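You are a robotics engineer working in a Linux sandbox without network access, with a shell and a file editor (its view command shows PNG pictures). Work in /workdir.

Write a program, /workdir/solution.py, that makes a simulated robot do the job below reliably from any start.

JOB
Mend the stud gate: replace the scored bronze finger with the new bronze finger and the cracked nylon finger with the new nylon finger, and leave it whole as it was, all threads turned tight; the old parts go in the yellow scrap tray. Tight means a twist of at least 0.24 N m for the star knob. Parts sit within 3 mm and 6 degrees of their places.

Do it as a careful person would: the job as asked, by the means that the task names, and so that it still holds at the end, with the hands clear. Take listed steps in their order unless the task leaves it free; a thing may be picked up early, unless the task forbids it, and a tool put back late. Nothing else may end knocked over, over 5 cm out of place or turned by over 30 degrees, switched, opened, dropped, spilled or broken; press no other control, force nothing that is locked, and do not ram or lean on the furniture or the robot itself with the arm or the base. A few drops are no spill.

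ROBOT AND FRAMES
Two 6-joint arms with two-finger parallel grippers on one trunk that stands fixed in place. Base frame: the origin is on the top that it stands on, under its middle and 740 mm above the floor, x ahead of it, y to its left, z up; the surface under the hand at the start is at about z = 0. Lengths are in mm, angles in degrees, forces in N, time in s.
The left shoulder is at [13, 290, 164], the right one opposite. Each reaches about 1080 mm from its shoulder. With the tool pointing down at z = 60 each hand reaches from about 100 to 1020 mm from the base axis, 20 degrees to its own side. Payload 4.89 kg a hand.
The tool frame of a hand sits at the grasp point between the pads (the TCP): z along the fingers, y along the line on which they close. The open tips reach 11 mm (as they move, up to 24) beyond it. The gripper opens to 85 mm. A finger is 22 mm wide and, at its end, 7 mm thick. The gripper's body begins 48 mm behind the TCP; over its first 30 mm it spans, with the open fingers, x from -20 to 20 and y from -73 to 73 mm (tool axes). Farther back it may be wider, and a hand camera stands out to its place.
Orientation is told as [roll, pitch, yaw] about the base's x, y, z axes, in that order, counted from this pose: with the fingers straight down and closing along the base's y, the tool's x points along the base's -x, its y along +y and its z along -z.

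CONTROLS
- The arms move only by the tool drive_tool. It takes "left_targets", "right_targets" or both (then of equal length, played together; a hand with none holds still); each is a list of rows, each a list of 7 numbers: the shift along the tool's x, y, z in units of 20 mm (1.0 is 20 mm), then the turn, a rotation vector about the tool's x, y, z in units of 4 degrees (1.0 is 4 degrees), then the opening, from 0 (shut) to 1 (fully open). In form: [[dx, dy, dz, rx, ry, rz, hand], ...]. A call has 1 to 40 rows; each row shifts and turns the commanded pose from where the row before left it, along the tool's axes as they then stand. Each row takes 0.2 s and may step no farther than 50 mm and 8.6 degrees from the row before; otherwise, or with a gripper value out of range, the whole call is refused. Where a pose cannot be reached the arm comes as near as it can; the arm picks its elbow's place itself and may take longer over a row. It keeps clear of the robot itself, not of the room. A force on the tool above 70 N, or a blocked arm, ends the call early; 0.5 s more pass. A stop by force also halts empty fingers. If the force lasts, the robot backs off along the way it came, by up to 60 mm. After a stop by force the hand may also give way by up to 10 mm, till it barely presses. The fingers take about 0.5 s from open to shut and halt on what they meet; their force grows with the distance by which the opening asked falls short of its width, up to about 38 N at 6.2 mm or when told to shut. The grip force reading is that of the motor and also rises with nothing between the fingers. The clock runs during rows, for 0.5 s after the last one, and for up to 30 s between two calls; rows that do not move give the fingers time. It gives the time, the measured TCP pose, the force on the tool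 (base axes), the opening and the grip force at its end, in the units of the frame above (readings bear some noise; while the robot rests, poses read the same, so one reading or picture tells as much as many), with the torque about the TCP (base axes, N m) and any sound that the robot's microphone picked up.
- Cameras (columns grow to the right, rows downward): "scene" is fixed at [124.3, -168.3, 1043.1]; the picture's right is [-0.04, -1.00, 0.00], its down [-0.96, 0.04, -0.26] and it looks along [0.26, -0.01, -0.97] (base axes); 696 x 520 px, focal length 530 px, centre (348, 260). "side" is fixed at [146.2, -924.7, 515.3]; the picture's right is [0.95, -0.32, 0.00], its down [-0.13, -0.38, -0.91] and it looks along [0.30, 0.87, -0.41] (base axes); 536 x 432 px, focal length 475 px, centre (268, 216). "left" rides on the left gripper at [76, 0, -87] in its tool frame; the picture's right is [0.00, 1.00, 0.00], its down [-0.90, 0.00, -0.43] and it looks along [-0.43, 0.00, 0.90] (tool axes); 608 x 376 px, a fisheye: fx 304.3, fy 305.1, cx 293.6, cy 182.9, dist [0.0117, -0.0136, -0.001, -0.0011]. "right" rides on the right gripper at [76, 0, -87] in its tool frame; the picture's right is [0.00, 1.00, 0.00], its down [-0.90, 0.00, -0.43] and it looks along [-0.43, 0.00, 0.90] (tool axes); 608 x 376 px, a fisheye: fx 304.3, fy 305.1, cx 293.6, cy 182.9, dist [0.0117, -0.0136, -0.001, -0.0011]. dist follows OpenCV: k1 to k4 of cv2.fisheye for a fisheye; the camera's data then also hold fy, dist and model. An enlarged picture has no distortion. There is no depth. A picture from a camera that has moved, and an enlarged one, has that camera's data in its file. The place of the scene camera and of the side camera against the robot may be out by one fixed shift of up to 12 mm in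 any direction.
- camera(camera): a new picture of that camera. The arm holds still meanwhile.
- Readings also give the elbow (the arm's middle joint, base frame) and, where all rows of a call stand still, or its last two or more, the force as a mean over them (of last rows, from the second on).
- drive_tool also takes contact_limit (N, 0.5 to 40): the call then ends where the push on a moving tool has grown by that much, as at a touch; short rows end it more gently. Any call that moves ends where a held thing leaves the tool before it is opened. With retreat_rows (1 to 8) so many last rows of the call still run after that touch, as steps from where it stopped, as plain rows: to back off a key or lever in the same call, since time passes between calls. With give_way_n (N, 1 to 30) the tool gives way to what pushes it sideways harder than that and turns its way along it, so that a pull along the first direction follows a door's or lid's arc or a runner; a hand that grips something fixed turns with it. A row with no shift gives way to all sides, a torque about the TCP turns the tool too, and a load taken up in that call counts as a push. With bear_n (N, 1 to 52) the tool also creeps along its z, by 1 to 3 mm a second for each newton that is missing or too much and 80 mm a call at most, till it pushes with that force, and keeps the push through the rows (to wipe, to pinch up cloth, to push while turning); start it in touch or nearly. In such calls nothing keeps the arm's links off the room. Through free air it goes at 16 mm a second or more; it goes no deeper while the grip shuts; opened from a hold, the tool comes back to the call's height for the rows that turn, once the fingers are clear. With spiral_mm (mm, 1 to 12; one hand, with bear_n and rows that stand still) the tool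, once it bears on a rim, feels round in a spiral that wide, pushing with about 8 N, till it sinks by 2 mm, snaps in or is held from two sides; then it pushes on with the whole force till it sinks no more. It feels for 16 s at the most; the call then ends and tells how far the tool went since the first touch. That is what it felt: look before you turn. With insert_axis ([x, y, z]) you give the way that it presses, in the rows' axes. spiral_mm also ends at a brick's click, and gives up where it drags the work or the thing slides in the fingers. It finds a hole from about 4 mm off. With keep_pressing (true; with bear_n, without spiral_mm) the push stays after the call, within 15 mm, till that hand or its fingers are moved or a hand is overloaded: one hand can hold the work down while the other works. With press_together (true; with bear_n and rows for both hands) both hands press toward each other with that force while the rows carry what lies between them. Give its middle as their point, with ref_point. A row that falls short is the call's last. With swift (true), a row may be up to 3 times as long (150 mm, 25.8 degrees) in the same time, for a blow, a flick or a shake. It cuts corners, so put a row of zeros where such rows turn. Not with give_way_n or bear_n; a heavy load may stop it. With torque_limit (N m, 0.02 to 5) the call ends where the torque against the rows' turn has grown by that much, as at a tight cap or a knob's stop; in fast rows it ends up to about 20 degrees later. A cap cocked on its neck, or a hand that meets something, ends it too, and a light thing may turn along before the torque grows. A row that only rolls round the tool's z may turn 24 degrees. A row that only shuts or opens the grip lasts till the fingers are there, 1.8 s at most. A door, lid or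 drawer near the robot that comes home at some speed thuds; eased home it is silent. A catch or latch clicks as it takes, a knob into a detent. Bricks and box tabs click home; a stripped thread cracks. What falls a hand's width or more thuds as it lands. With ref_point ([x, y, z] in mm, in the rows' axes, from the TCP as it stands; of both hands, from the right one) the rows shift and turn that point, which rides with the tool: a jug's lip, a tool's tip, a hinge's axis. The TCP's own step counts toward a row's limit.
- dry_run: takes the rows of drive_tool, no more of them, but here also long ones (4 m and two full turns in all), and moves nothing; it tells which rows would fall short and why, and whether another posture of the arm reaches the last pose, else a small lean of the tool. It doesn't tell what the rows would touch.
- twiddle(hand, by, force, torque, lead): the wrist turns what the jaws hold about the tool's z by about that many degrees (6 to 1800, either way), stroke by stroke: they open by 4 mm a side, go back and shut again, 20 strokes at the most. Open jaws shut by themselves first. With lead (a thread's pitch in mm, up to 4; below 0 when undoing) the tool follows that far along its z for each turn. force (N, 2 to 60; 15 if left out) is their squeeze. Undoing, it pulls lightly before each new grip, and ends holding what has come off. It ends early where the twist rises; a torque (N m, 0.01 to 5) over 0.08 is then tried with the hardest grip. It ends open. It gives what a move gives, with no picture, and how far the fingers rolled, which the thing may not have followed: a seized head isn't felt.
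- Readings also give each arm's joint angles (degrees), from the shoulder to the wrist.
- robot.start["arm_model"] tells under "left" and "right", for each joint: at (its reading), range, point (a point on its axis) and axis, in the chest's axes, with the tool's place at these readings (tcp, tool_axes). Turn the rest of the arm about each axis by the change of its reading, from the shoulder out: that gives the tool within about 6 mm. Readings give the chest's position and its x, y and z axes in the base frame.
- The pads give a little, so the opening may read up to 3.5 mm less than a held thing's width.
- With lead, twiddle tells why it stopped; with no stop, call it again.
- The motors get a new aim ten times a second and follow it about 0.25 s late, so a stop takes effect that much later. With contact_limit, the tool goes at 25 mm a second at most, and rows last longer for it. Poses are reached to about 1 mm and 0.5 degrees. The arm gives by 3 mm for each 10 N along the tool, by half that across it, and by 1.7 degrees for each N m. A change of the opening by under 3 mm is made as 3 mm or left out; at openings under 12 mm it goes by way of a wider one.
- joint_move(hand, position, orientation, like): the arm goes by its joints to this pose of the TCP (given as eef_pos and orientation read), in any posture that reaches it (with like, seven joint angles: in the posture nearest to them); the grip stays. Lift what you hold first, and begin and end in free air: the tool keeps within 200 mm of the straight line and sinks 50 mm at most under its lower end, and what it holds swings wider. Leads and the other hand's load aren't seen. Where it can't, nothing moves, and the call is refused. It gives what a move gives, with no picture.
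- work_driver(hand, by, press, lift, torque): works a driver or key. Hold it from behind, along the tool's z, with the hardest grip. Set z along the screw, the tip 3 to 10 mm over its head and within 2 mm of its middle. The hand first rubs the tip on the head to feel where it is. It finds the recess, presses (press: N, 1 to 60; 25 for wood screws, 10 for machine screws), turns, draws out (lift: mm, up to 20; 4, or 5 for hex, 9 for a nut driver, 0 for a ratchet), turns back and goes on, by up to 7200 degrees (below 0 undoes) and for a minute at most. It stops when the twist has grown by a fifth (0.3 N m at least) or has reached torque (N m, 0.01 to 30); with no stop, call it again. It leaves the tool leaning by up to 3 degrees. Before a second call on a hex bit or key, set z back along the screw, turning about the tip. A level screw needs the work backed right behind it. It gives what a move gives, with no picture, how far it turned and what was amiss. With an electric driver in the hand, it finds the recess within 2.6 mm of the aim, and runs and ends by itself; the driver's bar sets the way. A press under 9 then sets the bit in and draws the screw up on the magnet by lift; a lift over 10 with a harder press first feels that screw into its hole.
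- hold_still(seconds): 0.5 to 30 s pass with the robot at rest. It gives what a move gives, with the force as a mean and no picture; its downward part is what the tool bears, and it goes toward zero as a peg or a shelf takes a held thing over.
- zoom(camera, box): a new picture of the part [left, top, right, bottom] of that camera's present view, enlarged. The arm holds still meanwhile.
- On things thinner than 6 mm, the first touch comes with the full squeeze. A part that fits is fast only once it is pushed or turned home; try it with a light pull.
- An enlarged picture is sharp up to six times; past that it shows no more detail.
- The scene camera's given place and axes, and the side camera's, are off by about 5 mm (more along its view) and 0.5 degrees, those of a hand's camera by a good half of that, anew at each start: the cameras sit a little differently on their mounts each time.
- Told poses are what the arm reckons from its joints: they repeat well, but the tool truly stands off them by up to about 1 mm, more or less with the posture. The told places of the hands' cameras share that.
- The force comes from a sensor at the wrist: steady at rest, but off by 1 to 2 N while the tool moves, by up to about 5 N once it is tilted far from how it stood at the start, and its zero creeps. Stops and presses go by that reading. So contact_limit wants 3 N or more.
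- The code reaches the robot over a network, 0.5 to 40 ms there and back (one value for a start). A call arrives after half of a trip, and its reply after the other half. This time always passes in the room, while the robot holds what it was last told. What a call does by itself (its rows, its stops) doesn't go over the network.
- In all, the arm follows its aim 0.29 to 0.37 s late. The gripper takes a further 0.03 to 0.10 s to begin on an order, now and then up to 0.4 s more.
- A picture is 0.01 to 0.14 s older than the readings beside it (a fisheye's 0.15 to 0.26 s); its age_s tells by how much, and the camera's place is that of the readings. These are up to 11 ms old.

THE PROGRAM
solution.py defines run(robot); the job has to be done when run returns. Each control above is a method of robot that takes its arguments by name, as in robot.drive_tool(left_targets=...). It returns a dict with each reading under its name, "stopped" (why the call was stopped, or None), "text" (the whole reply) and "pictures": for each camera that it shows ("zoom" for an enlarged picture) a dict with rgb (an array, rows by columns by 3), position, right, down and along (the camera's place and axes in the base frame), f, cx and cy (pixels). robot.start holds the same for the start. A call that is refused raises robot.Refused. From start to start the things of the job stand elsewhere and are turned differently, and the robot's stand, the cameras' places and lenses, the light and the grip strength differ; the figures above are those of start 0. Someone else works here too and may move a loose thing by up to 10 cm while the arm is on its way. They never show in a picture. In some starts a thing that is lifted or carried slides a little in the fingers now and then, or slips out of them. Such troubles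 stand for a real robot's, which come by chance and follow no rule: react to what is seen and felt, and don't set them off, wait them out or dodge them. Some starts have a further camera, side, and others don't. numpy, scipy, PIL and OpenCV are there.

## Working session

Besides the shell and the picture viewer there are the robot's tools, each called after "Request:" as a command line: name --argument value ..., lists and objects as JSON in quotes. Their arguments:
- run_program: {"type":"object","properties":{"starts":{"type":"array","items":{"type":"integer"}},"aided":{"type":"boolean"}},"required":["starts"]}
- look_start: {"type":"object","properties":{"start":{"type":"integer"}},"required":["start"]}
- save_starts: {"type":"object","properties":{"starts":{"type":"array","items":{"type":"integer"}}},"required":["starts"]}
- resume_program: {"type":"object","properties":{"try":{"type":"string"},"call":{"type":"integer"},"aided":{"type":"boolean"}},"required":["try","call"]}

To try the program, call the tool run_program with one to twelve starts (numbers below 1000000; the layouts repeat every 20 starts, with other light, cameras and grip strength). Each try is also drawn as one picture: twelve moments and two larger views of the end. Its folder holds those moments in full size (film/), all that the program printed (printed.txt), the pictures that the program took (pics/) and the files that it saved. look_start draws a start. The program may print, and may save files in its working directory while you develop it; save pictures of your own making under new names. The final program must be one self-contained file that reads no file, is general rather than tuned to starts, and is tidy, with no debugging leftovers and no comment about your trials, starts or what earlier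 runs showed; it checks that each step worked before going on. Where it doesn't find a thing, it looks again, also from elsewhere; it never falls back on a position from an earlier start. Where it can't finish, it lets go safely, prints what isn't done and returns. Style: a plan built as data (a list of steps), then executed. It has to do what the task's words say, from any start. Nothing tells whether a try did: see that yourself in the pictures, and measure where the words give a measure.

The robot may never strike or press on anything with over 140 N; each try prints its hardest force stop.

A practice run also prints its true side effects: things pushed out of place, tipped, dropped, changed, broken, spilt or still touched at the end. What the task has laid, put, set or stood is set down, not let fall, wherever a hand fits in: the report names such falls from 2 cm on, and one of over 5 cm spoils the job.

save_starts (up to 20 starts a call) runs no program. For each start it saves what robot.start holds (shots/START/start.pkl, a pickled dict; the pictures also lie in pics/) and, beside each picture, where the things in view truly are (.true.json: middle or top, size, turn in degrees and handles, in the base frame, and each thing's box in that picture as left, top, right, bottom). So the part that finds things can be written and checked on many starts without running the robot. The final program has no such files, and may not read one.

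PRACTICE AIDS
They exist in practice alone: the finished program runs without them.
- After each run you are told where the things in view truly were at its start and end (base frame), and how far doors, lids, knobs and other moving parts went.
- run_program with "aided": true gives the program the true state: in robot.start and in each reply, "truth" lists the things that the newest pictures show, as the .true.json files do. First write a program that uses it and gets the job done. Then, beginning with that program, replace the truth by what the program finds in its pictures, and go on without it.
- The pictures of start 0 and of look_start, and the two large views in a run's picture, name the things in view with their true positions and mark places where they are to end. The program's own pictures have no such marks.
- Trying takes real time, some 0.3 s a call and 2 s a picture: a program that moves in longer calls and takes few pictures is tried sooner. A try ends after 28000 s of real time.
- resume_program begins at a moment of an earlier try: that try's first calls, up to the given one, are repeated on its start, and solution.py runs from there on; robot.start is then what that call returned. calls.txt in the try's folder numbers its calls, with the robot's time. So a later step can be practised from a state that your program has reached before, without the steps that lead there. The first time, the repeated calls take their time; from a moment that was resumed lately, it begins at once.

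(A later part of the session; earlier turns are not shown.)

```bash
cd /workdir && cat src/e_bench.py src/f_plan.py
```

```text
# ---------------------------------------------------------------- what is on the bench

MAP_CELL, MAP_X, MAP_Y = 5.0, (-100, 900), (-800, 700)
LOW_CLUTTER, TALL_CLUTTER, CLUTTER_LEAN = 70.0, 280.0, 0.4
NEAREST_WALLS = (720.0, 520.0)
LEVEL, FREE = np.array([1, 1, 0, 0, 0, 1.0]), np.ones(6)


class Bench:
    """The job's things, and a map of where the mat has been seen; whatever else covers it counts as clutter."""

    def __init__(self, gate, others):
        self.gate, self.things = gate, [gate, *others]
        self.cells = np.dstack(np.meshgrid(np.arange(*MAP_X, MAP_CELL), np.arange(*MAP_Y, MAP_CELL), [0.0], indexing="ij"))
        self.open = np.zeros(self.cells.shape[:2], bool)
        self.room, self.walls = np.full(self.open.shape, -1e3), np.array(NEAREST_WALLS)
        self.random = np.random.default_rng(0)

    def known(self, without=None):
        return [thing for thing in self.things if thing.pose is not None and thing is not without]

    def on_stud(self, thing, pose):
        on_gate = inverse(self.gate.pose) @ pose
        return (thing.kind is KNOB_KIND and np.hypot(*on_gate[:2, 3]) < 3.5 and on_gate[2, 3] > 66
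                and angle_between(on_gate[:3, 2], Z) < 14)

    def chart(self, view):
        """Adds what a view shows of the mat to the map."""
        cells, eye = self.cells.reshape(-1, 3), view.pose[:3, 3]
        seen = (np.linalg.norm((cells - eye)[:, :2], axis=1) < eye[2]) & view.shows(cells, [])
        clear = likeness(view.sample(view.tones, self.cells), "green").ravel() > 0.03
        for thing in self.known():
            rays = (cells[seen] - eye) @ thing.pose[:3, :3]
            clear[seen] |= thing.shape.entry(carry(inverse(thing.pose), eye), rays, -4.0) < 1.1
        self.open |= (seen & clear).reshape(self.open.shape)
        clutter = ndimage.binary_opening(~self.open, np.ones((3, 3)))
        self.room = MAP_CELL * (ndimage.distance_transform_edt(~clutter) - ndimage.distance_transform_edt(clutter))
        self.walls = np.vstack([NEAREST_WALLS, self.cells[self.room > 15][:, :2]]).max(0)

    def clutter_gap(self, points):
        """Clutter counts as low at its rim and as rising toward its middle."""
        index = ((points[..., :2] - self.cells[0, 0, :2]) / MAP_CELL + 0.5).astype(int).clip(0, np.array(self.open.shape) - 1)
        above = CLUTTER_LEAN * np.maximum(points[..., 2] - LOW_CLUTTER, 0)
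        return np.maximum(self.room[index[..., 0], index[..., 1]] + above, points[..., 2] - TALL_CLUTTER)

    def gap(self, points, without=None, within=30.0, berths=False):
        """The distance from the known things, as far as it is within a limit."""
        gaps = np.full(points.shape[:-1], within)
        for thing in self.known(without):
            local = carry(inverse(thing.pose), points)
            near = ((local > thing.shape.low - within) & (local < thing.shape.high + within)).all(-1)
            gaps[near] = np.minimum(gaps[near], thing.shape.distance(local[near]) - berths * thing.kind.berth)
        return gaps

    def colour_match(self, thing, views):
        points = carry(thing.pose, thing.kind.core)
        others = [other for other in self.known(thing) if other.bearer is not thing]
        tones = np.vstack([view.sample(view.tones, points[None])[0][view.shows(points, others)] for view in views])
        alike = likeness(tones, thing.colour)
        return float((alike / (alike + 0.01)).sum() / (len(alike) + 1))

    def refine(self, thing, views, freedom=LEVEL, reach=8.0, pivot=None):
        """Fits the thing to the views. Returns how well it matches, from 0 to 1."""
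        results = []
        for guess in [thing.pose @ spin for spin in thing.kind.spins]:
            thing.pose = guess
            support = fit(thing, views, self.known(), freedom * reach, reach, pivot)
            results.append((support * min(1.0, self.colour_match(thing, views) / 0.6), thing.pose))
        quality, thing.pose = max(results, key=lambda result: result[0])
        return quality

    def weigh(self, thing, views, guesses):
        """Fits the thing from each guess and keeps the best match; one that hovers or sinks into something counts less."""
        results = []
        for guess in guesses:
            thing.pose, level = guess, thing.kind.lies_flat(guess)
            quality = self.refine(thing, views, LEVEL if level else FREE, 6.0)
            bulk = carry(thing.pose, thing.kind.bulk)
            contact = np.minimum(self.gap(bulk, thing), bulk[:, 2]).min() if thing.loose else 0.0
            results.append((quality - 0.04 * (not level) - 0.04 * max(abs(contact) - 2, 0), thing.pose))
        quality, pose = max(results, key=lambda result: result[0])
        twins = [pose @ symmetry for symmetry in thing.kind.symmetries]
        before = guesses[0]
        thing.pose = min(twins, key=lambda twin: 3 * angle_between(before[:3, 2], twin[:3, 2]) + difference(before, twin)[1])
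        return quality

    def colour_volume(self, thing, views, corner, counts, cell):
        """For each cell of a block of space, how far all the views allow that the thing is there."""
        cells = corner + cell * np.moveaxis(np.indices(counts), 0, -1).reshape(counts[0], -1, 3)
        others = [other for other in self.known(thing) if other.bearer is not thing]
        total, count = 0.4 * np.log(0.3), 0.4
        for view in views:
            depth, usual = view.backdrop(others)
            alike = likeness(view.tones, thing.colour)
            layers = np.dstack([np.log(alike / (alike + usual + 0.01) + 0.04), np.pad(depth[1:-1, 1:-1], 1)])
            layers, ahead = view.sample(layers, cells), (cells - view.pose[:3, 3]) @ view.pose[:3, 2]
            seen = (ahead > 0) & (ahead < layers[..., 1] + 1)
            total, count = total + seen * layers[..., 0], count + seen
        solid = (cells[..., 2] < 0) | (self.gap(cells, thing, 0.0) < -1)
        return np.exp(total / count).reshape(counts), solid.reshape(counts)

    def candidates(self, thing, views, middle, radius, tumbled):
        """Poses at which the views show a body of the thing's colour and size, best first, each after its score."""
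        kind, cell = thing.kind, max(2.5, radius / 90)
        corner = np.r_[middle[:2] - radius, -2.5 * cell]
        counts = (np.array([2 * radius, 2 * radius, 125]) / cell).astype(int)
        volume, solid = self.colour_volume(thing, views, corner, counts, cell)
        inside, around = np.where(solid, -0.5, volume), np.where(solid, 0.3, volume)

        def scores(poses):
            def mean(values, points):
                index = ((carry_all(poses, points) - corner) / cell + 0.5).astype(int).clip(0, counts - 1)
                return values[index[..., 0], index[..., 1], index[..., 2]].mean(1)
            return mean(inside, kind.core) - 0.8 * mean(around, kind.halo) - 0.001 * poses[:, 2, 3]

        smooth = ndimage.uniform_filter(inside, 3)
        lattice = np.moveaxis(np.indices(counts), 0, -1)[::2, ::2].reshape(-1, 3)
        lattice = lattice[np.argsort(-smooth[tuple(lattice.T)])]
        lattice = lattice[smooth[tuple(lattice.T)] > 0.35]
        spots = corner + cell * lattice
        tops = corner[2] + cell * (0.5 + (solid * np.arange(counts[2])).max(2)[lattice[:, 0], lattice[:, 1]])
        tops = (tops + (tops > 1)) * tumbled
        possible = self.clutter_gap(spots * [1, 1, 0]) > (-15 if thing.loose else -np.inf)
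        groups = []
        for rest in kind.rests if tumbled else kind.rests[:1]:
            resting = possible & (abs(spots[:, 2] - tops - carry(rest, kind.core)[:, 2].mean()) <= cell / 2)
            seeds = np.c_[spots[:, :2], tops][resting][:2500]
            groups.append((seeds, [flat(0, 0, 0, yaw) @ rest for yaw in range(0, 360, 15)], LEVEL))
        if tumbled:
            seeds = spots[possible & (lattice[:, 2] % 2 == 0)][:4000]
            seeds = seeds[self.gap(seeds, thing, 60.0) < 0.6 * kind.shape.radius + 5][:1200:4]
            groups.append((seeds, [frame(axes=axes) for axes in Rotation.random(300, self.random).as_matrix()], FREE))
        found = []
        for seeds, turns, freedom in groups:
            chosen = []
            for score, pose in self.climb(scores, seeds, np.array(turns), freedom) if len(seeds) else ():
                if len(chosen) < 3 and all(kind.offset(pose, other) > 16 for _, other in chosen):
                    chosen.append((score, pose))
            found += chosen
        found.sort(key=lambda entry: -entry[0])
        return [(score, pose) for score, pose in found if score > max(0.12, 0.5 * found[0][0])]

    def climb(self, scores, seeds, turns, freedom, climbers=30, trials=24):
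        """Tries every turn at every seed, then improves the best poses by ever smaller random steps."""
        starts = []
        for seed in seeds:
            poses = frame(seed) @ turns
            values = scores(poses)
            starts.append((values.max(), poses[values.argmax()]))
        poses = np.array([pose for _, pose in sorted(starts, key=lambda start: -start[0])[:3 * climbers:3]])
        for size in np.geomspace(6, 0.7, 18):
            steps = self.random.normal(size=(len(poses), trials, 6)) * freedom * size * [1, 1, 1, 2.5, 2.5, 2.5]
            steps[:, 0] = 0
            tried = np.repeat(poses, trials, 0)
            tried[:, :3, :3] = Rotation.from_rotvec(steps[..., 3:].reshape(-1, 3), degrees=True).as_matrix() @ tried[:, :3, :3]
            tried[:, :3, 3] += steps[..., :3].reshape(-1, 3)
            values = scores(tried).reshape(-1, trials)
            poses = tried[np.arange(len(poses)) * trials + values.argmax(1)]
        return sorted(zip(values.max(1), poses), key=lambda entry: -entry[0])

    def search(self, thing, views, middle, radius):
        """Looks for the thing in any attitude. Sets its pose to the best match and returns the quality."""
        guesses = [flat(*middle) @ thing.kind.rests[0] if thing.pose is None else thing.pose]
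        for _, pose in self.candidates(thing, views, middle, radius, thing.loose):
            guesses += thing.kind.variants(pose)
        return self.weigh(thing, views, guesses)


# ---------------------------------------------------------------- choosing grips, places and heights

PLAY, DRAG = 14.0, 28.0
MAX_LEAN, MAX_LEAN_ON_STUD = 62.0, 8.0
REGRIP_COST, SNAG_COST = 25.0, 8.0


class Planner:
    def __init__(self, bench, arm):
        self.bench, self.arm, self.snags = bench, arm, []

    def has_room(self, tools):
        """Whether the arm stays off the walls, and the hand off the robot's mast and arm bases, at each tool pose."""
        joints = posture(tools, self.arm.side)[0][..., :2]
        room = ((joints + [[70], [70], [75], [60]]).max(1) < self.bench.walls).all(1)
        hand = np.stack([joints[:, 0], tools[:, :2, 3], tools[:, :2, 3] + 50 * tools[:, :2, 0]])
        for axis, radius in ROBOT_COLUMNS:
            room &= np.linalg.norm(hand - axis, axis=2).min(0) > radius
        return room

    def reaches(self, tools):
        return posture(tools, self.arm.side)[3] & self.has_room(tools)

    def snag_costs(self, tools):
        """The price of going again where the hand was held up."""
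        near = lambda snag: (np.linalg.norm((tools - snag)[:, :2, 3], axis=1) < 60) & (tools[:, :3, 2] @ snag[:3, 2] > 0.93)
        return SNAG_COST * sum(map(near, self.snags), np.zeros(len(tools)))

    def gaps(self, tools, openings, without):
        """For each tool pose: the hand's gaps to the known things and to the clutter."""
        housings = posture(tools, self.arm.side)[0][:, :3]
        outline = np.vstack([hand_outline(round(opening)) for opening in openings])
        points = np.hstack([carry_all(tools, outline), (housings[:, :, None] + 65 * BALL).reshape(len(tools), -1, 3)])
        hard = np.minimum(self.bench.gap(points, without, 12.0, berths=True), points[..., 2])
        return hard.min(1), self.bench.clutter_gap(points).min(1)

    def clear(self, tools, held):
        hard, soft = self.gaps(tools, [self.arm.asked_opening], held)
        if held is not None:
            points = carry_all(tools, carry(held.local, held.kind.bulk))
            hard = np.minimum(hard, np.minimum(self.bench.gap(points, held, 14.0), points[..., 2]).min(1) - 7)
            soft = np.minimum(soft, self.bench.clutter_gap(points).min(1) - 7)
        return (hard > 6) & (soft > 0)

    def headroom(self, tools, held):
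        """By how much each tool pose has to be raised for the hand and its load to be clear of everything."""
        heights, blocked = np.zeros(len(tools)), np.arange(len(tools))
        while len(blocked):
            lifted = tools[blocked]
            lifted[:, 2, 3] += heights[blocked]
            blocked = blocked[~self.clear(lifted, held)]
            heights[blocked] += 4 + heights[blocked] // 10
        return heights

    def course(self, goal, held):
        """Poses from the hand's place to a goal, raised over what is in the way and bent where the arm lacks room."""
        tools = np.array([self.arm.aim] + self.arm.path(self.arm.aim, goal, 22.0))
        for _ in range(15):
            heights = ndimage.maximum_filter1d(self.headroom(tools, held), 3)
            course = np.array(list(map(raised, tools, heights)))
            cramped = 1 + np.flatnonzero(~self.has_room(course)[1:-1])
            if not len(cramped):
                return course
            tools[cramped, :3, 3] += 12 * unit((MIDDLE - tools[cramped, :3, 3]) * [1, 1, 0])
        self.snags.append(goal)
        raise Setback("the arm has no room on its way")

    def lookout(self, point, yaw, height, held):
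        """The nearest clear and reachable pose from which the hand's camera looks down on a point."""
        inward = unit((MIDDLE - point) * [1, 1, 0])
        options = sorted(itertools.product(range(0, 330, 20), range(0, 200, 40), (0, 30, -30, 90, -90)),
                         key=lambda option: option[0] + 1.5 * option[1] + abs(option[2]))
        tools = np.array([down(point + (height + up) * Z + back * inward, yaw + spin) for up, back, spin in options])
        usable = self.clear(tools, held) & self.reaches(tools)
        if not usable.any():
            raise Setback("there is no place to look from")
        return tools[np.where(usable, self.snag_costs(tools), np.inf).argmin()]

    def grip_costs(self, thing, pose, grips, wanted):
        """What it costs to hold the thing at a pose with each of the wanted grips (inf: impossible)."""
        holds, widths, _, least_gaps = map(np.array, zip(*grips))
        tools, on_stud = pose @ holds, self.bench.on_stud(thing, pose)
        lean = np.degrees(np.arccos(np.clip(-(holds if on_stud else tools)[:, 2, 2], -1, 1)))
        wanted = wanted & (lean < (MAX_LEAN_ON_STUD if on_stud else MAX_LEAN)) & self.reaches(tools)
        costs = np.full(len(grips), np.inf)
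        for width in np.unique(widths[wanted]):
            some = np.flatnonzero(wanted & (widths == width))
            hard, soft = self.gaps(tools[some], [width, width + PLAY + 4], thing)
            cost = (lean[some] / 20) ** 2 + 0.1 * np.maximum(5 - hard, 0) + 0.08 * np.maximum(15 - soft, 0)
            costs[some] = np.where((hard > least_gaps[some]) & (soft > -25), cost, np.inf)
        return costs + self.snag_costs(tools)

    def free_spots(self, thing, near, wish, count):
        """Spots on the open mat, close to a point and with about the wished room round the thing, each with its cost."""
        spots = self.bench.cells[::3, ::3].reshape(-1, 3) + 5 * Z
        room = np.minimum(self.bench.clutter_gap(spots), self.bench.gap(spots, thing, 200.0)) - thing.shape.radius
        stretch = np.linalg.norm(spots - BASE_AXIS[self.arm.side], axis=1)
        costs = np.linalg.norm((spots - near)[:, :2], axis=1) / 100 + 0.06 * np.maximum(wish - room, 0)
        tools = frame(axes=TOOL_DOWN) + np.pad(spots[:, :, None], ((0, 0), (0, 1), (3, 0)))
        costs[(room < 15) | (stretch < 330) | ~self.reaches(tools) | (self.snag_costs(tools) > 0)] = np.inf
        chosen = []
        while len(chosen) < count and np.isfinite(costs.min()):
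            chosen.append((spots[costs.argmin()] * [1, 1, 0], costs.min()))
            costs[np.linalg.norm(spots - chosen[-1][0], axis=1) < 90] = np.inf
        return chosen

    def mat_poses(self, thing, near, rests, wish=45.0, count=3):
        """Ways to lay the thing on the open mat, each with its cost; turning it costs a little."""
        poses = [(flat(*spot, yaw) @ rest, cost) for spot, cost in self.free_spots(thing, near, wish, count)
                 for rest in rests for yaw in range(0, 360, 30)]
        return [(pose, cost + difference(pose, thing.pose)[1] / 300) for pose, cost in poses]

    def drag(self, thing):
        """Where the shut jaws can press on a thing, and the shift along the bench that frees it best."""
        bulk, core = carry(thing.pose, thing.kind.bulk), carry(thing.pose, thing.kind.core)
        shifts = np.c_[disc(0, 0, DRAG, 12), np.zeros(12)]
        moved = bulk[bulk[:, 2] > bulk[:, 2].min() + 3] + np.multiply.outer(shifts, [0.25, 0.5, 1]).transpose(0, 2, 1)[:, :, None]
        room = np.minimum(self.bench.gap(moved, thing), self.bench.clutter_gap(moved))
        gains = room.min(2).mean(1) + 0.3 * room.mean((1, 2)) + 0.03 * shifts @ unit(MIDDLE - core.mean(0))
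        spots = spread(sorted(core, key=lambda point: np.linalg.norm((point - core.mean(0))[:2])), 9)[:6]
        for shift, spot in itertools.product(shifts[np.argsort(-gains)[:3]], spots):
            top = bulk[np.linalg.norm((bulk - spot)[:, :2], axis=1) < 13, 2].max()
            for yaw in (0, -90, -45, 45):
                tool = down([*spot[:2], top + tip_reach(0)], heading(thing.pose[:3, 0]) % 90 + yaw)
                tools = np.array([tool, frame(shift) @ tool])
                if self.reaches(tools).all() and min(map(np.min, self.gaps(tools, [0], thing))) > 0:
                    return tool, shift
        raise Setback(f"there is no way to free the {thing.name}")

    def route(self, thing, goals, regrip=False):
        """The grip to use next and where to put the thing with it: a goal, or a stop on the mat for a new grip."""
        grips = list(thing.kind.grips)
        if thing.bearer is self.arm:
            grips.append(thing.hold)
            start = np.r_[np.full(len(grips) - 1, np.inf), 0.0]
        else:
            start = self.grip_costs(thing, thing.pose, grips, np.ones(len(grips), bool))
        own = np.array([grip.cost for grip in grips])
        table = lambda places, wanted: np.array([cost + self.grip_costs(thing, pose, grips, wanted) for pose, cost in places])
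        if not goals:
            raise Setback(f"there is no place for the {thing.name}")
        if not np.isfinite(start).any():
            raise Wedged(f"there is no way to take the {thing.name}")
        for margin in () if regrip else (2, 1e3):
            totals = table(goals, start + own < (start + own).min() + margin) + start + own
            if np.isfinite(totals.min()):
                goal, grip = np.unravel_index(totals.argmin(), totals.shape)
                return grips[grip], goals[goal][0]
        stops = [stop for wish, count in ((45.0, 1), (90.0, 2))
                 for stop in self.mat_poses(thing, thing.pose[:3, 3], thing.kind.rests, wish, count)]
        fresh = np.arange(len(grips)) < len(thing.kind.grips)
        to_go, at_stops = table(goals, fresh).min(0) + own, table(stops, fresh | np.isfinite(start))
        for _ in range(4 if stops else 0):
            through = at_stops + own + REGRIP_COST + (at_stops + np.where(fresh, to_go, np.inf)).min(1, keepdims=True)
            to_go = np.minimum(to_go, through.min(0))
        if not stops or not np.isfinite((through + start).min()):
            raise Wedged(f"there is no way to turn the {thing.name}")
        stop, grip = np.unravel_index((through + start).argmin(), through.shape)
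        return grips[grip], stops[stop][0]
```

```bash
cd /workdir && cat src/g_job.py
```

```text
# ---------------------------------------------------------------- the job

WIDE, CLOSE = 376, 290
MATCH, SEAT_PLAY = 0.6, 3.2
ATTEMPTS = 9
PITCH, TIGHTENING_TORQUE = 1.25, 0.4
HELD_FAST, HELD_LOOSELY = np.array([0.3, 0.15, 0.15, 0.15, 0.15, 1.0]), np.array([0.5, 0.15, 0.5, 0.3, 0.7, 1.0])
SLIDES = [nudge(np.array([x, 0, z, 0, pitch, 0.0])) for x in (-2, 2) for z in (0, 3, 6) for pitch in (-4, 0, 4)]


@contextlib.contextmanager
def trying():
    """Reports a setback, so that the loop around it can try again."""
    try:
        yield
    except Setback as setback:
        print(f"Trying again: {setback}.")


class Job:
    def __init__(self, robot):
        self.arm, self.idle_arm = Arm(robot, "left"), Arm(robot, "right")
        self.hand_camera, self.scene_camera = Camera(robot, "left", self.arm), Camera(robot, "scene")
        self.gate, self.tray = Thing("stud gate", GATE_KIND, "blue", "steel"), Thing("scrap tray", TRAY_KIND, "yellow")
        self.cover, self.knob = Thing("gate cover", COVER_KIND, "blue"), Thing("star knob", KNOB_KIND, "black and brass")
        self.old = [Thing("scored bronze finger", FINGER_KIND, "brown"), Thing("cracked nylon finger", FINGER_KIND, "khaki")]
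        self.new = [Thing("new bronze finger", FINGER_KIND, "gold"), Thing("new nylon finger", FINGER_KIND, "white")]
        for part, seat in zip([self.cover, self.knob, *self.old], [COVER_SEAT, KNOB_SEAT, *FINGER_SEATS]):
            part.seat = seat
            part.ride(self.gate, seat)
        self.bench = Bench(self.gate, [self.tray, self.cover, self.knob, *self.old, *self.new])
        self.planner, self.overviews = Planner(self.bench, self.arm), []

    @property
    def held(self):
        return next((thing for thing in self.bench.things if thing.bearer is self.arm), None)

    # -- moving

    def move(self, *goals, **how):
        """Moves the hand and tells whether it got there. Notices when its load is gone."""
        there, held = self.arm.move(*goals, **how), self.held
        if held is not None and ("left the tool" in (self.arm.stopped or "") or self.arm.opening < held.width - 7):
            held.ride(None)
            held.unsure = True
            self.arm.move(opening=held.width + PLAY, rest=5)
            self.arm.move(raised(self.arm.aim, 40), contact_limit=10)
            raise Setback(f"the {held.name} slipped out of the hand")
        return there

    def travel(self, goal, opening=None):
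        """Rises clear of everything and goes to a pose, keeping low over whatever is in the way."""
        if opening is not None and abs(opening - self.arm.asked_opening) > 1:
            self.rise()
            self.arm.asked_opening = opening
        first, *course = self.planner.course(goal, self.held)
        if first[2, 3] > self.arm.aim[2, 3] and not self.move(first, contact_limit=20):
            raise Setback("the hand met something as it rose")
        if not self.move(*course, goal, rest=1):
            self.planner.snags.append(goal)
            raise Setback("the hand did not get to its place")

    def rise(self):
        height = self.planner.headroom(self.arm.aim[None], self.held)[0]
        if height > 0:
            self.move(raised(self.arm.aim, height + 10), contact_limit=20)

    def stand_aside(self):
        self.travel(down(ASIDE, 0))

    # -- looking

    def look(self, point, yaw, height, width):
        self.travel(self.planner.lookout(point, yaw, height, self.held), None if self.held else FULL_OPENING)
        return self.hand_camera.shoot(width)

    def look_round(self, point, height, width, count):
        """Views of a point from several sides, starting with the side that the hand is on."""
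        yaws = sorted((60, -30, -120, -195), key=lambda yaw: abs(yaw - self.arm.unwound(self.arm.aim)[3]))[:count]
        yaws = sorted(yaws, reverse=yaws[0] > np.mean(yaws))
        return [self.look(point, yaw, height, width) for yaw in yaws]

    def confirm(self, thing):
        """Checks from close by that a thing is where it is believed to be, and corrects its pose."""
        believed = thing.pose
        guesses = thing.kind.variants(believed) if thing.unsure else [believed]
        height, width = (90, CLOSE) if thing.loose else (150, WIDE)
        views = self.look_round(believed[:3, 3], height, width, 1 + (thing.unsure or not thing.kind.lies_flat(believed)))
        if self.bench.weigh(thing, views, guesses) < MATCH:
            thing.pose = believed
            return False
        self.settle(thing)
        for view in views:
            self.bench.chart(view)
        return True

    def settle(self, thing):
        """Notes what bears a thing that has just been seen."""
        thing.ride(None)
        thing.unsure = False
        if not thing.loose:
            return
        on_gate = inverse(self.gate.pose) @ thing.pose
        if thing is self.knob:
            if self.bench.on_stud(thing, thing.pose):
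                thing.ride(self.gate, flat(0, 0, on_gate[2, 3], heading(on_gate[:3, 0])))
        elif thing.seat is not None and thing.kind.offset(on_gate, thing.seat) < SEAT_PLAY:
            thing.ride(self.gate, thing.seat)
        elif self.tray.pose is not None:
            in_tray = carry(inverse(self.tray.pose) @ thing.pose, thing.shape.points)
            if (abs(in_tray[:, :2]) < [85, 65]).all() and in_tray[:, 2].mean() < 30:
                thing.ride(self.tray)

    def likely_places(self, thing):
        """Where to search, in turn: where the thing last was, what the scene camera suggests, then all the open mat."""
        lost = thing.pose is not None
        if lost:
            yield thing.pose[:3, 3] * [1, 1, 0]
            self.stand_aside()
            self.overviews = [self.scene_camera.shoot()]
        hints = [hint for view in self.overviews for hint in self.bench.candidates(thing, [view], MIDDLE, 450, lost)]
        hints = spread([pose[:3, 3] * [1, 1, 0] for _, pose in sorted(hints, key=lambda hint: -hint[0])], 70)[:4]
        yield from spread(hints + [np.array([x, y, 0.0]) for y in (0, 170, -170, 340, -340) for x in (380, 200, 560)], 70)

    def locate(self, thing):
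        if thing.pose is not None and not thing.unsure and self.confirm(thing):
            return
        thing.ride(None)
        believed, thing.unsure = thing.pose, True
        for place in self.likely_places(thing):
            try:
                views = self.look_round(place, 160, WIDE, 3)
                for view in views if self.hand_camera.calibrated else ():
                    self.bench.chart(view)
                if self.bench.search(thing, views, place, 190) > MATCH - 0.1 and self.confirm(thing):
                    return
            except Setback:
                if self.held is None and self.arm.stopped:
                    self.rise()
            thing.pose = believed
        raise Stuck(f"the {thing.name} is nowhere to be seen")

    # -- handling

    def reach_for(self, thing, grip, width):
        """Brings the open jaws round a thing and checks that it is between them."""
        tool, believed = thing.pose @ grip, thing.pose
        above = tool @ frame(-55 * Z)
        self.travel(above, width + PLAY)
        there = self.move(tool, contact_limit=8, rest=2)
        if there:
            quality = self.bench.refine(thing, [self.hand_camera.shoot(CLOSE)], LEVEL, 3.0)
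            there = quality > MATCH - 0.2 and difference(believed, thing.pose)[0] < 3
        if not there or thing.bearer is self.gate:
            thing.pose = believed
        if not there:
            thing.unsure, thing.misses = True, thing.misses + bool(self.arm.stopped)
            self.move(above)
            raise Setback(f"the {thing.name} is not where the hand went for it")

    def pick(self, thing, grip, width):
        self.reach_for(thing, grip, width)
        if thing is self.knob and thing.bearer is self.gate:
            self.turn_off_thread()
        else:
            self.arm.grip(0)
        if not -3.5 < self.arm.opening - width < 1.5:
            self.let_go(width)
            thing.unsure, thing.misses = True, thing.misses + 1
            raise Setback(f"the jaws did not close on the {thing.name}")
        offset = inverse(self.arm.pose) @ thing.pose @ grip
        thing.ride(self.arm, frame(offset[:3, 3] * [1, 0, 1]) @ inverse(grip))
        thing.width, thing.misses = width, 0

    def let_go(self, width):
        self.arm.grip(width + PLAY)
        self.arm.move(self.arm.aim @ frame(-55 * Z))

    def put(self, thing, goal, bearer):
        """Carries the held thing over its goal, checks hold and goal in a picture, and lowers it till it is borne."""
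        tool = lambda: goal @ inverse(thing.local)
        height = self.planner.headroom(tool()[None], thing)[0]
        self.travel(raised(tool(), height))
        view = self.hand_camera.shoot(WIDE if bearer is self.tray else CLOSE + 40)
        self.check_hold(thing, view)
        if bearer is not None:
            goal = self.check_bearer(bearer, view) @ goal
        if np.isinf(self.planner.grip_costs(thing, goal, [thing.hold], np.ones(1, bool))[0]):
            raise Setback(f"the {thing.name} has slid too far in the jaws")
        self.move(raised(tool(), height - 4), rest=1)
        self.move(raised(tool(), -2.5), contact_limit=7, rest=1)
        if thing.pose[2, 3] - goal[2, 3] > 4.5:
            self.planner.snags += [tool()] * (bearer is not self.gate)
            self.move(raised(self.arm.aim, height))
            thing.misses += 1
            raise Setback(f"the {thing.name} met something above its place")
        thing.ride(None, goal)
        thing.misses = 0
        if thing is self.knob and bearer is self.gate:
            self.arm.twiddle(by=360, force=20, torque=TIGHTENING_TORQUE, lead=PITCH)
        self.let_go(thing.width)

    def drag_free(self, thing):
        """Presses lightly on a thing that cannot be gripped where it lies, and slides it toward open space."""
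        thing.unsure, thing.misses = True, 0
        if thing.bearer is self.gate:
            return
        tool, shift = self.planner.drag(thing)
        self.travel(raised(tool, 25), 0)
        self.move(raised(tool, -5), contact_limit=5)
        pressed = raised(self.arm.aim, -2)
        self.move(pressed, rest=2)
        self.move(frame(shift) @ pressed, contact_limit=15, rest=1)
        self.move(raised(self.arm.aim, 30))

    def take(self, thing, goals):
        try:
            if thing.misses > 1:
                raise Wedged(f"the {thing.name} is hard to get at")
            grip, _ = self.planner.route(thing, goals)
        except Wedged:
            self.drag_free(thing)
            raise
        self.pick(thing, grip.pose, grip.width)

    def check_hold(self, thing, view):
        """Finds how the thing lies in the jaws: as it was gripped, unless a slide explains the view clearly better."""
        gripped, results = thing.local, []
        for slide, freedom, bonus in [(frame(), HELD_FAST, 0.09)] + [(slide, HELD_LOOSELY, 0.0) for slide in SLIDES]:
            thing.local = slide @ gripped
            results.append((bonus + self.bench.refine(thing, [view], freedom, 3.0, self.arm.pose), thing.local))
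        thing.local = max(results, key=lambda result: result[0])[1]

    def check_bearer(self, bearer, view):
        """Fits the gate or the tray anew from where the hand stands. Returns how it has shifted."""
        believed = bearer.pose
        if bearer is self.gate:
            fit(bearer, [view], self.bench.known(), [0.7, 0.7, 0, 0, 0, 0.3], 2.5)
        elif self.bench.refine(bearer, [view]) < MATCH - 0.1:
            bearer.pose = believed
            self.locate(bearer)
            raise Setback(f"the {bearer.name} is not where it was")
        return bearer.pose @ inverse(believed)

    def bring(self, thing, bearer, goals, arrived):
        """Moves a thing till it is seen to have arrived, taking it up again after any mishap."""
        for _ in range(ATTEMPTS):
            with trying():
                if self.held is None:
                    self.locate(thing)
                    if arrived():
                        return
                    self.take(thing, goals())
                places = goals()
                _, place = self.planner.route(thing, places, regrip=thing.misses > 0)
                self.put(thing, place, bearer if any(place is pose for pose, _ in places) else None)
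        raise Stuck(f"the {thing.name} could not be brought to its place")

    def turn_off_thread(self):
        start, self.knob.tight = self.arm.pose[2, 3], False
        while self.arm.pose[2, 3] < start + 14:
            before = self.arm.pose[2, 3]
            if "come off" in self.arm.twiddle(by=-1080, force=20, torque=1.0, lead=-PITCH):
                self.arm.asked_opening = 0.0
                self.knob.pose = raised(self.knob.pose, self.arm.pose[2, 3] - start - 1.5)
                return
            if self.arm.pose[2, 3] < before + 0.3:
                break
        self.arm.asked_opening = self.arm.opening

    def tighten(self, knob):
        self.reach_for(knob, inverse(knob.pose) @ down(knob.pose[:3, 3] + 15 * Z, heading(self.gate.pose[:3, 0])), 38)
        for _ in range(4):
            knob.tight = "rose to the torque" in self.arm.twiddle(by=1080, force=20, torque=TIGHTENING_TORQUE, lead=PITCH)
            if knob.tight or self.arm.pose[2, 3] < self.gate.pose[2, 3] + 84:
                break
        self.let_go(38)
        knob.local = KNOB_SEAT

    # -- the steps

    def survey(self):
        """Clears the view, finds the gate, calibrates the hand's camera on it, and finds the tray and the new fingers."""
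        for arm, place in ((self.arm, ASIDE), (self.idle_arm, PARKING)):
            if not arm.move(raised(arm.pose, 420 - arm.pose[2, 3]), down(place, 0), rest=2):
                raise Stuck(f"the {arm.side} hand did not get out of the way")
            self.overviews.append(self.scene_camera.shoot())
            self.bench.chart(self.overviews[-1])
        self.locate(self.gate)
        middle = self.gate.pose[:3, 3] + 40 * Z
        views = [self.look(middle + shift * unit(turn(Z, yaw) @ Y), yaw, height, CLOSE + 40)
                 for yaw, shift, height in ((-180, 30, 110), (-90, -30, 140), (0, 30, 80), (80, -30, 110))]
        if fit(self.gate, views, self.bench.known(), [8, 8, 0.2, 0, 0, 3], 8.0) < MATCH:
            raise Stuck("the gate does not look as it should")
        self.hand_camera.calibrated = True
        matches = []
        for seats in (FINGER_SEATS, FINGER_SEATS[::-1]):
            for finger, seat in zip(self.old, seats):
                finger.local = seat
            matches.append((sum(self.bench.colour_match(finger, views) for finger in self.old), seats))
        for old, new, seat in zip(self.old, self.new, max(matches, key=lambda match: match[0])[1]):
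            old.local = old.seat = new.seat = seat
        self.stand_aside()
        for view in views + [self.hand_camera.shoot(WIDE)]:
            self.bench.chart(view)
        for thing in (self.tray, *self.new):
            self.locate(thing)

    def set_aside(self, part):
        def arrived():
            bulk = carry(part.pose, part.kind.bulk)
            room = min(self.bench.gap(bulk, part).min(), self.bench.clutter_gap(bulk).min())
            return part.kind.lies_flat(part.pose) and part.pose[2, 2] > 0.9 and room > 10

        beside = self.gate.pose[:3, 3] + 90 * unit((ASIDE - self.gate.pose[:3, 3]) * [1, 1, 0])
        self.bring(part, None, lambda: self.planner.mat_poses(part, beside, part.kind.rests[:1]), arrived)

    def scrap(self, finger):
        def goals():
            spots = [(0, y, yaw) for y in (-30, 0, 30) for yaw in (0, 180)] + [(x, 0, yaw) for x in (-45, 45) for yaw in (90, -90)]
            poses = [self.tray.pose @ flat(x, y, 4, yaw) @ rest for x, y, yaw in spots for rest in finger.kind.rests[:4]]
            rooms = [self.bench.gap(carry(raised(pose, 12), finger.kind.bulk), finger).min() for pose in poses]
            return [(pose, difference(pose, finger.pose)[0] / 100 + difference(pose, finger.pose)[1] / 300 + 0.3 * max(12 - room, 0))
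                    for pose, room in zip(poses, rooms) if room > 6]

        self.bring(finger, self.tray, goals, lambda: finger.bearer is self.tray)

    def install(self, part):
        goals = lambda: [(self.gate.pose @ part.seat @ twin, 3.0 * k) for k, twin in enumerate(part.kind.symmetries)]
        self.bring(part, self.gate, goals, lambda: part.bearer is self.gate)

    def screw_on(self, knob):
        goals = lambda: [(self.gate.pose @ KNOB_ON_STUD @ flat(0, 0, 0, yaw), abs(yaw) / 300) for yaw in range(-180, 180, 30)]
        for _ in range(ATTEMPTS):
            self.bring(knob, self.gate, goals, lambda: knob.bearer is self.gate)
            if knob.tight and knob.local[2, 3] < KNOB_SEAT[2, 3] + 2:
                return
            if knob.tight:
                print("Trying again: the star knob has jammed above its seat.")
                self.set_aside(knob)
                continue
            with trying():
                self.tighten(knob)
        raise Stuck("the star knob could not be turned tight")

    def withdraw(self):
        """Sets down whatever is held and takes the hand clear."""
        held = self.held
        with contextlib.suppress(Setback):
            if held is not None:
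                self.put(held, self.planner.route(held, self.planner.mat_poses(held, held.pose[:3, 3], held.kind.rests))[1], None)
        if self.held is not None:
            self.arm.move(raised(self.arm.aim, -self.arm.aim[2, 3]), contact_limit=7)
            held.ride(None)
            self.let_go(held.width)
        with contextlib.suppress(Setback):
            self.stand_aside()


def run(robot):
    job = Job(robot)
    plan = [
        ("find the gate, the tray and the new fingers", job.survey),
        ("unscrew the star knob and set it aside", job.set_aside, job.knob),
        ("lift off the cover and set it aside", job.set_aside, job.cover),
        ("put the scored bronze finger in the scrap tray", job.scrap, job.old[0]),
        ("fit the new bronze finger", job.install, job.new[0]),
        ("put the cracked nylon finger in the scrap tray", job.scrap, job.old[1]),
        ("fit the new nylon finger", job.install, job.new[1]),
        ("see that the new bronze finger is still in its slot", job.install, job.new[0]),
        ("put the cover back", job.install, job.cover),
        ("screw the star knob on tight", job.screw_on, job.knob),
        ("see that the scored bronze finger is still in the tray", job.scrap, job.old[0]),
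        ("see that the cracked nylon finger is still in the tray", job.scrap, job.old[1]),
        ("take the hand clear", job.stand_aside),
    ]
    for number, (what, step, *things) in enumerate(plan):
        try:
            step(*things)
        except (Stuck, Setback, robot.Refused) as trouble:
            print(f"Stopped: {trouble}. Not done:", "; ".join(entry[0] for entry in plan[number:]))
            job.withdraw()
            return
        print("Done:", what)
```

```bash
cd /workdir && cat dev/hooks.py dev/stress.py dev/build.sh dev/lg.sh dev/sub.py dev/base.py dev/research.py dev/chain.py dev/sumry.py; ls dev runs | head -120
```

```text
# ======== development hooks (not part of the final program)
import time as _time, pickle as _pickle, traceback as _tb, builtins as _bi
_LOG=open('log.txt','w'); _S=dict(t=0,truth={},n=0,depth=0,job=None,pics=0)
def _log(*a): _bi.print(f"{_S['t']:6.1f} #{_S['n']}",'  '*_S['depth'],*a,file=_LOG,flush=True)
def print(*a):
    _log('>>>',*a)
    if not str(a[0]).startswith('Done'): _bi.print(f"{_S['t']:.0f}",*a)
def _f(v): return '['+' '.join(f'{x:.1f}' for x in np.ravel(v))+']'
class _Robot:
    def __init__(s,r): s.r=r; s.start=r.start; s.Refused=r.Refused; s.note(r.start)
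    def note(s,rep):
        _S['t']=rep.get('time_s',_S['t'])
        for t in rep.get('truth') or []: _S['truth'][t['name']]=t
    def __getattr__(s,name):
        def call(**kw):
            rep=getattr(s.r,name)(**kw); _S['n']+=1; s.note(rep)
            if name=='twiddle' or rep.get('stopped'): _log(name,{k:v for k,v in kw.items() if 'targets' not in k},'->',(rep.get('stopped') or '')[:70],rep.get('left_eef_pos'),'op',rep.get('left_opening'),'F',rep.get('left_ft_force'),'T',rep.get('left_torque'))
            elif 'out of reach' in rep.get('text',''): _log('REACH',[l for l in rep['text'].splitlines() if 'out of reach' in l],rep.get('left_eef_pos'),rep.get('left_orientation'))
            return rep
        return call
def _pose(th):
    if th.pose is None: return 'None'
    p=th.pose; s=f'{_f(p[:3,3])} yaw {heading(p[:3,0]):.1f} up {_f(p[2,:3]*57.3)}'
    t=_S['truth'].get(th.name)
    if t and 'centre' in t: s+=f" TRUE d{_f(p[:3,3]-t['centre'])} yaw {t['yaw']+90:.0f} tilt {t['tilt']}"
    return s
def _draw(views,th,tag):
    ims=[]
    for v in views[:4]:
        im=np.ascontiguousarray((255*(v.rgb[:,:,::-1]/255)**.7).astype(np.uint8)); K=_S['job'].bench.known()
        for m in K:
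            for u in v.project(v.edges(m,K)[0]): cv2.circle(im,(int((u[0]-.5)*4),int((u[1]-.5)*4)),3,(0,0,255) if m is th else (0,255,255),-1,cv2.LINE_AA,2)
        ims.append(cv2.resize(im,(608,608)))
    cv2.imwrite(f"ov{_S['n']:03d}_{tag}.jpg",np.hstack(ims),[1,85])
def _wrap(cls,name,after=None,enter=False):
    f=getattr(cls,name)
    def g(self,*a,**k):
        nm=[x.name for x in a if isinstance(x,Thing)]
        if enter: _log(name,*nm); _S['depth']+=1
        t0=_time.process_time()
        try: r=f(self,*a,**k)
        finally: _S['depth']-=enter
        if after: after(self,r,_time.process_time()-t0,*a,**k)
        return r
    setattr(cls,name,g)
def _after_refine(b,r,dt,th,views,*a,**k):
    if not _S.get('searching'):
        _log(f'refine {th.name} x{len(views)} q={r:.2f} col={b.colour_match(th,views):.2f}',_pose(th),f'{dt:.1f}s'); _draw(views,th,'refine')
_vi=View.__init__
def _vi2(v,p,c):
    _vi(v,p,c); v.opening=c.arm.opening if c.arm else 0
    v.rec=dict(pic={k:x for k,x in p.items() if k!='rgb'},png=cv2.imencode('.png',np.asarray(p['rgb'],np.uint8))[1].tobytes(),tone=c.mat_tone.copy(),opening=v.opening,arm=c.arm.pose if c.arm else None)
View.__init__=_vi2
def _dump(tag,th,views,**k):
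    j=_S['job']; _pickle.dump(dict(views=[v.rec for v in views],mount=j.hand_camera.mount,open=np.packbits(j.bench.open),arm=j.arm.pose,things={t.name:(t.pose,'arm' if t.bearer is j.arm else getattr(t.bearer,'name',None)) for t in j.bench.things},name=th.name,truth=_S['truth'].get(th.name),**k),open(f"{tag}{_S['n']:03d}.pkl",'wb'))
_search=Bench.search
def _search2(b,th,views,middle,radius):
    _dump('search',th,views,middle=middle,radius=radius) if th.pose is not None else None
    _S['searching']=True; t0=_time.process_time(); r=_search(b,th,views,middle,radius); _S['searching']=False
    _log(f'search {th.name} at {_f(middle)} q={r:.2f}',_pose(th),f'{_time.process_time()-t0:.1f}s'); _draw(views,th,'search'); return r
Bench.search=_search2
_wrap(Bench,'refine',_after_refine)
_weigh=Bench.weigh
def _weigh2(b,th,views,g):
    if _S.get('searching'): return _weigh(b,th,views,g)
    _dump('look',th,views,guesses=g)
    _S['searching']=True; t0=_time.process_time(); r=_weigh(b,th,views,g); _S['searching']=False
    _after_refine(b,r,_time.process_time()-t0,th,views); return r
Bench.weigh=_weigh2
_wrap(Planner,'route',lambda p,r,dt,th,*a,**k:_log(f'route grip {_f(r[0][0][:3,3])} way {_f(r[0][0][:3,2])} w{r[0][1]} lean {angle_between(-Z,(th.pose@r[0][0])[:3,2]):.0f}/{angle_between(-Z,(r[1]@r[0][0])[:3,2]):.0f} -> {_f(r[1][:3,3])} yaw {heading(r[1][:3,0]):.0f} up {_f(r[1][2,:3])} {dt:.1f}s'))
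for _n in ('locate','pick','put','drag_free'): _wrap(Job,_n,enter=True)
_ch=Job.check_hold
def _ch2(j,th,view):
    _dump('hold',th,[view]); b=th.local; _S['searching']=True; r=_ch(j,th,view); _S['searching']=False; _log('hold',_pose(th)); _draw([view],th,'hold'); d=th.local@inverse(b)
    _log('hold change',_f(th.local[:3,3]-b[:3,3]),'axis tilt',_f(np.cross(b[:3,2],th.local[:3,2])*57.3),'rot',_f(Rotation.from_matrix(d[:3,:3]).as_rotvec(degrees=True))); return r
Job.check_hold=_ch2
_wrap(Job,'check_bearer',lambda j,r,dt,b,v:_log('bearer',_pose(b)))
_wrap(Job,'let_go',lambda j,r,dt,w:None)
_lg=Job.let_go
def _lg2(j,*a): _log('let go at',_f(j.arm.pose[:3,3]),'F',_f(j.arm.force),'op',j.arm.opening); return _lg(j,*a)
Job.let_go=_lg2
_wrap(Job,'survey',lambda j,r,dt:_log('gate',_pose(j.gate),'mount',_f(j.hand_camera.mount),'bronze slot',j.old[0].seat[1,3],'walls',j.bench.walls) or cv2.imwrite('map.png',(j.bench.room>0).astype(np.uint8)[::-1,::-1]*255))
_init=Job.__init__
def _init2(j,robot): _init(j,robot); _S['job']=j
Job.__init__=_init2
_run=run
def run(robot):
    try: _run(_Robot(robot))
    except Exception: _log(_tb.format_exc()); raise
    _log('cpu',_time.process_time())


# ======== practice only: lets things go on their way, to exercise the recovery
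ATTEMPTS=14
_CH={'star knob':.5,'gate cover':.5}; _DEF=.6; _MAXD=2
_put=Job.put; _tr=Job.travel; _S['drops']={}
def _put2(j,th,goal,bearer):
    if 'rng' not in _S: _S['rng']=np.random.default_rng(int(abs(j.arm.robot.start['pictures']['left']['rgb'].astype(int).sum())))
    key=(th.name,bearer is j.gate)
    _S['drop']=_S['rng'].random()<_CH.get(th.name,_DEF) and _S['drops'].get(key,0)<_MAXD
    if _S['drop']: _S['drops'][key]=_S['drops'].get(key,0)+1
    return _put(j,th,goal,bearer)
def _tr2(j,goal,opening=None):
    if _S.get('drop') and j.held is not None:
        _S['drop']=False; r=_S['rng']; th=j.held
        c=list(j.planner.course(goal,th)); k=r.integers(1,len(c)+1)
        j.move(c[0],contact_limit=20); j.move(*c[:k])
        if r.random()<.4:
            j.move(raised(j.arm.aim,15)); j.move(frame(j.arm.aim[:3,3],turn(unit(r.normal(size=3)*[1,1,0]),r.uniform(10,35))@j.arm.aim[:3,:3]))
        _log('STRESS drop',th.name,'at',_f(th.pose[:3,3]),'up',_f(th.pose[2,:3]))
        j.arm.move(*[raised(p,j.arm.aim[2,3]-p[2,3]) for p in c[k:k+1]],opening=th.width+20,rest=2); j.arm.move(raised(j.arm.aim,25)); j.arm.grip(0); j.move(rest=1)
    return _tr(j,goal,opening)
Job.put=_put2; Job.travel=_tr2
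#!/bin/bash
cd /workdir; cat src/*.py "$@" > solution.py; (cd /tmp && PYTHONDONTWRITEBYTECODE=1 python3 -c "
import time;t=time.time()
exec(compile(open('/workdir/solution.py').read(),'solution.py','exec'));print('built',len(open('/workdir/solution.py').readlines()),'lines, load',round(time.time()-t,1),'s',[len(k.grips) for k in (FINGER_KIND,COVER_KIND,KNOB_KIND)],len(hand_outline(30)))")
#!/bin/bash
# lg.sh run from to
awk -v a=$2 -v b=$3 '$1>=a && $1<=b' runs/$1/log.txt | sed -E 's/(scored|new) bronze finger/\1B/; s/(cracked|new) nylon finger/\1N/; s/stopped in row/row/; s/the force on the tool changed by as much/contact/; s/ \(left hand\)//; s/Trying again: //; s/ +/ /g; s/ [0-9.]+s$//; s/drive_tool //; s/-0\.0\b/0/g; s/\.0\b//g' | grep -vE "hold change|bearer| locate | pick " | cut -c1-170
def sub(f,a,b,n=1):
    f={'a':'src/a_geom.py','b':'src/b_parts.py','c':'src/c_arm.py','d':'src/d_view.py','e':'src/e_bench.py','f':'src/f_plan.py','g':'src/g_job.py','h':'dev/hooks.py'}.get(f,f)
    s=open(f).read(); assert s.count(a)>=1,(f,a); assert n==0 or s.count(a)==n,(f,a,s.count(a)); open(f,'w').write(s.replace(a,b))
import pickle,sys,json,glob,time,types
sys.path.insert(0,'/workdir/dev'); from mont import mont
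for f in sorted(glob.glob('/workdir/src/*.py')): exec(compile(open(f).read(),f,'exec'))
np.set_printoptions(precision=2,suppress=True,linewidth=200)
def loadpic(path):
    d=json.load(open(path[:-4]+'.json')); d['rgb']=cv2.imread(path)[:,:,::-1].copy(); return d
def draw(view,movers,things,scale=1,gamma=.7):
    im=(255*(view.rgb[:,:,::-1]/255)**gamma).astype(np.uint8); im=cv2.resize(im,None,fx=scale,fy=scale,interpolation=cv2.INTER_CUBIC)
    for m in movers:
        for u in view.project(view.edges(m,things)[0]): cv2.circle(im,(int((u[0]*scale-.5)*4),int((u[1]*scale-.5)*4)),3,(0,0,255),-1,cv2.LINE_AA,2)
    return im
def truth(tr,name): return [t for t in tr if t['name']==name][0]
NS=types.SimpleNamespace
_ST=pickle.load(open('/workdir/shots/0/start.pkl','rb'))
def loadsearch(path):
    d=pickle.load(open(path,'rb')); job=Job(NS(start=_ST)); job.arm.pose=job.arm.aim=d['arm']
    by={t.name:t for t in job.bench.things}; by['arm']=job.arm
    for n,(p,b) in d['things'].items(): by[n].bearer=None; by[n].local=p
    for n,(p,b) in d['things'].items():
        if b in by: by[n].ride(by[b])
    views=[]; cam=job.hand_camera; cam.mount=d['mount']; cam.calibrated=True
    for x in d['views']:
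        cam.mat_tone=x['tone'].copy(); job.arm.pose=x['arm']; job.arm.opening=x['opening']
        views.append(View(x['pic']|{'rgb':cv2.imdecode(np.frombuffer(x['png'],np.uint8),1)},cam))
    job.arm.pose=d['arm']; B=job.bench
    B.open=np.unpackbits(d['open'])[:B.open.size].reshape(B.open.shape)>0 if 'open' in d else cv2.imread(path[:path.rindex('/')]+'/map.png',0)[::-1,::-1]>0
    for v in views: B.chart(v)
    return job,by[d['name']],views,d
exec(open('/workdir/dev/base.py').read())
ims=[]
for f in [a for a in sys.argv[1:] if a[0]!='-']:
    job,th,views,d=loadsearch(f); t0=time.time(); t=d['truth']
    q=job.bench.search(th,views,d['middle'],d['radius']) if 'middle' in d else job.bench.weigh(th,views,d['guesses'])
    print(f[-19:],th.name,f'q={q:.2f} col={job.bench.colour_match(th,views):.2f} d',th.pose[:3,3]-t['centre'],'tilt',round(angle_between(th.pose[:3,2],Z)),t['tilt'],'off',np.round(np.linalg.norm((d.get('middle',th.pose[:3,3])-t['centre'])[:2])),f'{time.time()-t0:.1f}s')
    if '-v' in sys.argv: ims.append(np.hstack([cv2.resize(draw(v,[th],job.bench.known()),(450,450)) for v in (views*3)[:3]]))
if ims: cv2.imwrite('/tmp/m.jpg',np.vstack(ims))
exec(open('/workdir/dev/base.py').read())
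# usage: chain.py kind rest n [dump]
which,rests,n=sys.argv[1],[int(x) for x in sys.argv[2].split(',')],int(sys.argv[3])
job,_,_,d=loadsearch(sys.argv[4] if len(sys.argv)>4 else 'runs/022_start12/look276.pkl'); B,P=job.bench,job.planner
job.knob.ride(None); job.knob.pose=flat(*(job.gate.pose[:2,3]+[60,190]),13)
th={'knob':job.knob,'cover':job.cover,'finger':job.new[0]}[which]
if which!='knob': job.cover.ride(None); job.cover.pose=flat(*(job.gate.pose[:2,3]+[150,260]),10.25)
if which=='knob': goals=[(job.gate.pose@KNOB_ON_STUD@flat(0,0,0,yaw),abs(yaw)/300) for yaw in range(-180,180,30)]
else:
    seat=COVER_SEAT if which=='cover' else inverse(job.gate.pose)@th.pose
    goals=[(job.gate.pose@seat@twin,3.0*k) for k,twin in enumerate(th.kind.symmetries)]
r=np.random.default_rng(1)
for k in rests:
  out=[]
  for trial in range(n):
    th.ride(None)
    while True:
        th.pose=flat(*(job.gate.pose[:2,3]+r.uniform([-170,-130],[170,220])),0,r.uniform(0,360))@th.kind.rests[k]
        pts=carry(th.pose,th.kind.bulk); g=B.gap(pts,th,60.).min()
        if g>0.5 and B.clutter_gap(pts).min()>0 and B.gap(pts*[1,1,0]+3*Z,th).min()>0: break
    p0=th.pose; t0=time.time(); steps=[]
    try:
        for hop in range(6):
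            grip,place=P.route(th,goals); steps.append(f'{angle_between(-Z,(th.pose@grip.pose)[:3,2]):.0f}/{angle_between(-Z,(place@grip.pose)[:3,2]):.0f}')
            th.pose=place
            if any(place is p for p,_ in goals): break
        else: steps.append('LOOP')
    except Setback as e: steps.append('FAIL:'+str(e)[12:22]+str(np.round(inverse(job.gate.pose)@p0)[:2,3])+f'g{g:.0f}')
    out.append(' '.join(steps)+f' ({time.time()-t0:.0f}s)')
  print(which,k,' | '.join(out),flush=True)
import sys,re,glob
for d in sys.argv[1:]:
    L=open(d+'/log.txt').read().splitlines()
    q={}
    for l in L:
        m=re.search(r'(refine|search) (.*?) (x\d|at .*?) q=(-?[\d.]+)',l)
        if m: q.setdefault(m.group(2).replace(' finger','').split()[-1]+('S' if m.group(1)=='search' else ''),[]).append(float(m.group(4)))
    print(d[5:],L[-1].strip()[:30],'|',' '.join(f'{k}:{min(v):.2f}/{len(v)}' for k,v in q.items()),'|',*[l[l.index('walls'):] for l in L if 'walls' in l])
    for l in L:
        if 'REACH' in l or 'blocked' in l or 'Traceback' in l or 'left the tool' in l: print('   ',l.strip()[:200])
        m=re.search(r'hold change \[(.*?)\] axis tilt \[(.*?)\]',l)
        if m and (max(abs(float(x)) for x in m.group(1).split())>1.8 or max(abs(float(x)) for x in m.group(2).split())>2): print('   ',l.strip()[:110])
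        m=re.search(r'refine.*TRUE d\[(.*?)\]',l)
        if m and max(abs(float(x)) for x in m.group(1).split())>2.6: print('   ',l.strip()[:170])
dev:
base.py
build.sh
chain.py
exp_data.py
geo.py
gmm.py
hooks.py
lg.sh
lib0.py
lib1.py
mont.py
par.json
par2.json
probe1.py
probe2.py
research.py
stress.py
sub.py
sumry.py
t_drag.py

runs:
002_start0
003_start0
004_start0
005_start0
006_start0
007_start0
008_start0
008_start1
008_start2
008_start3
008_start4
008_start5
009_start0
009_start3
009_start4
009_start5
009_start7
009_start9
010_start20
010_start21
010_start22
010_start23
010_start24
010_start25
010_start26
010_start27
010_start28
010_start29
010_start30
010_start31
011_start20
012_start20
013_start20
014_start20
015_start20
016_start20
016_start21
017_start21
018_start21
019_start20
020_start21
020_start29
020_start32
020_start33
020_start37
020_start38
021_start10
021_start11
021_start14
021_start15
021_start16
021_start19
022_start12
022_start13
022_start17
022_start18
023_start12
023_start13
023_start17
023_start18
024_start17
025_start13
025_start17
025_start2
025_start5
```

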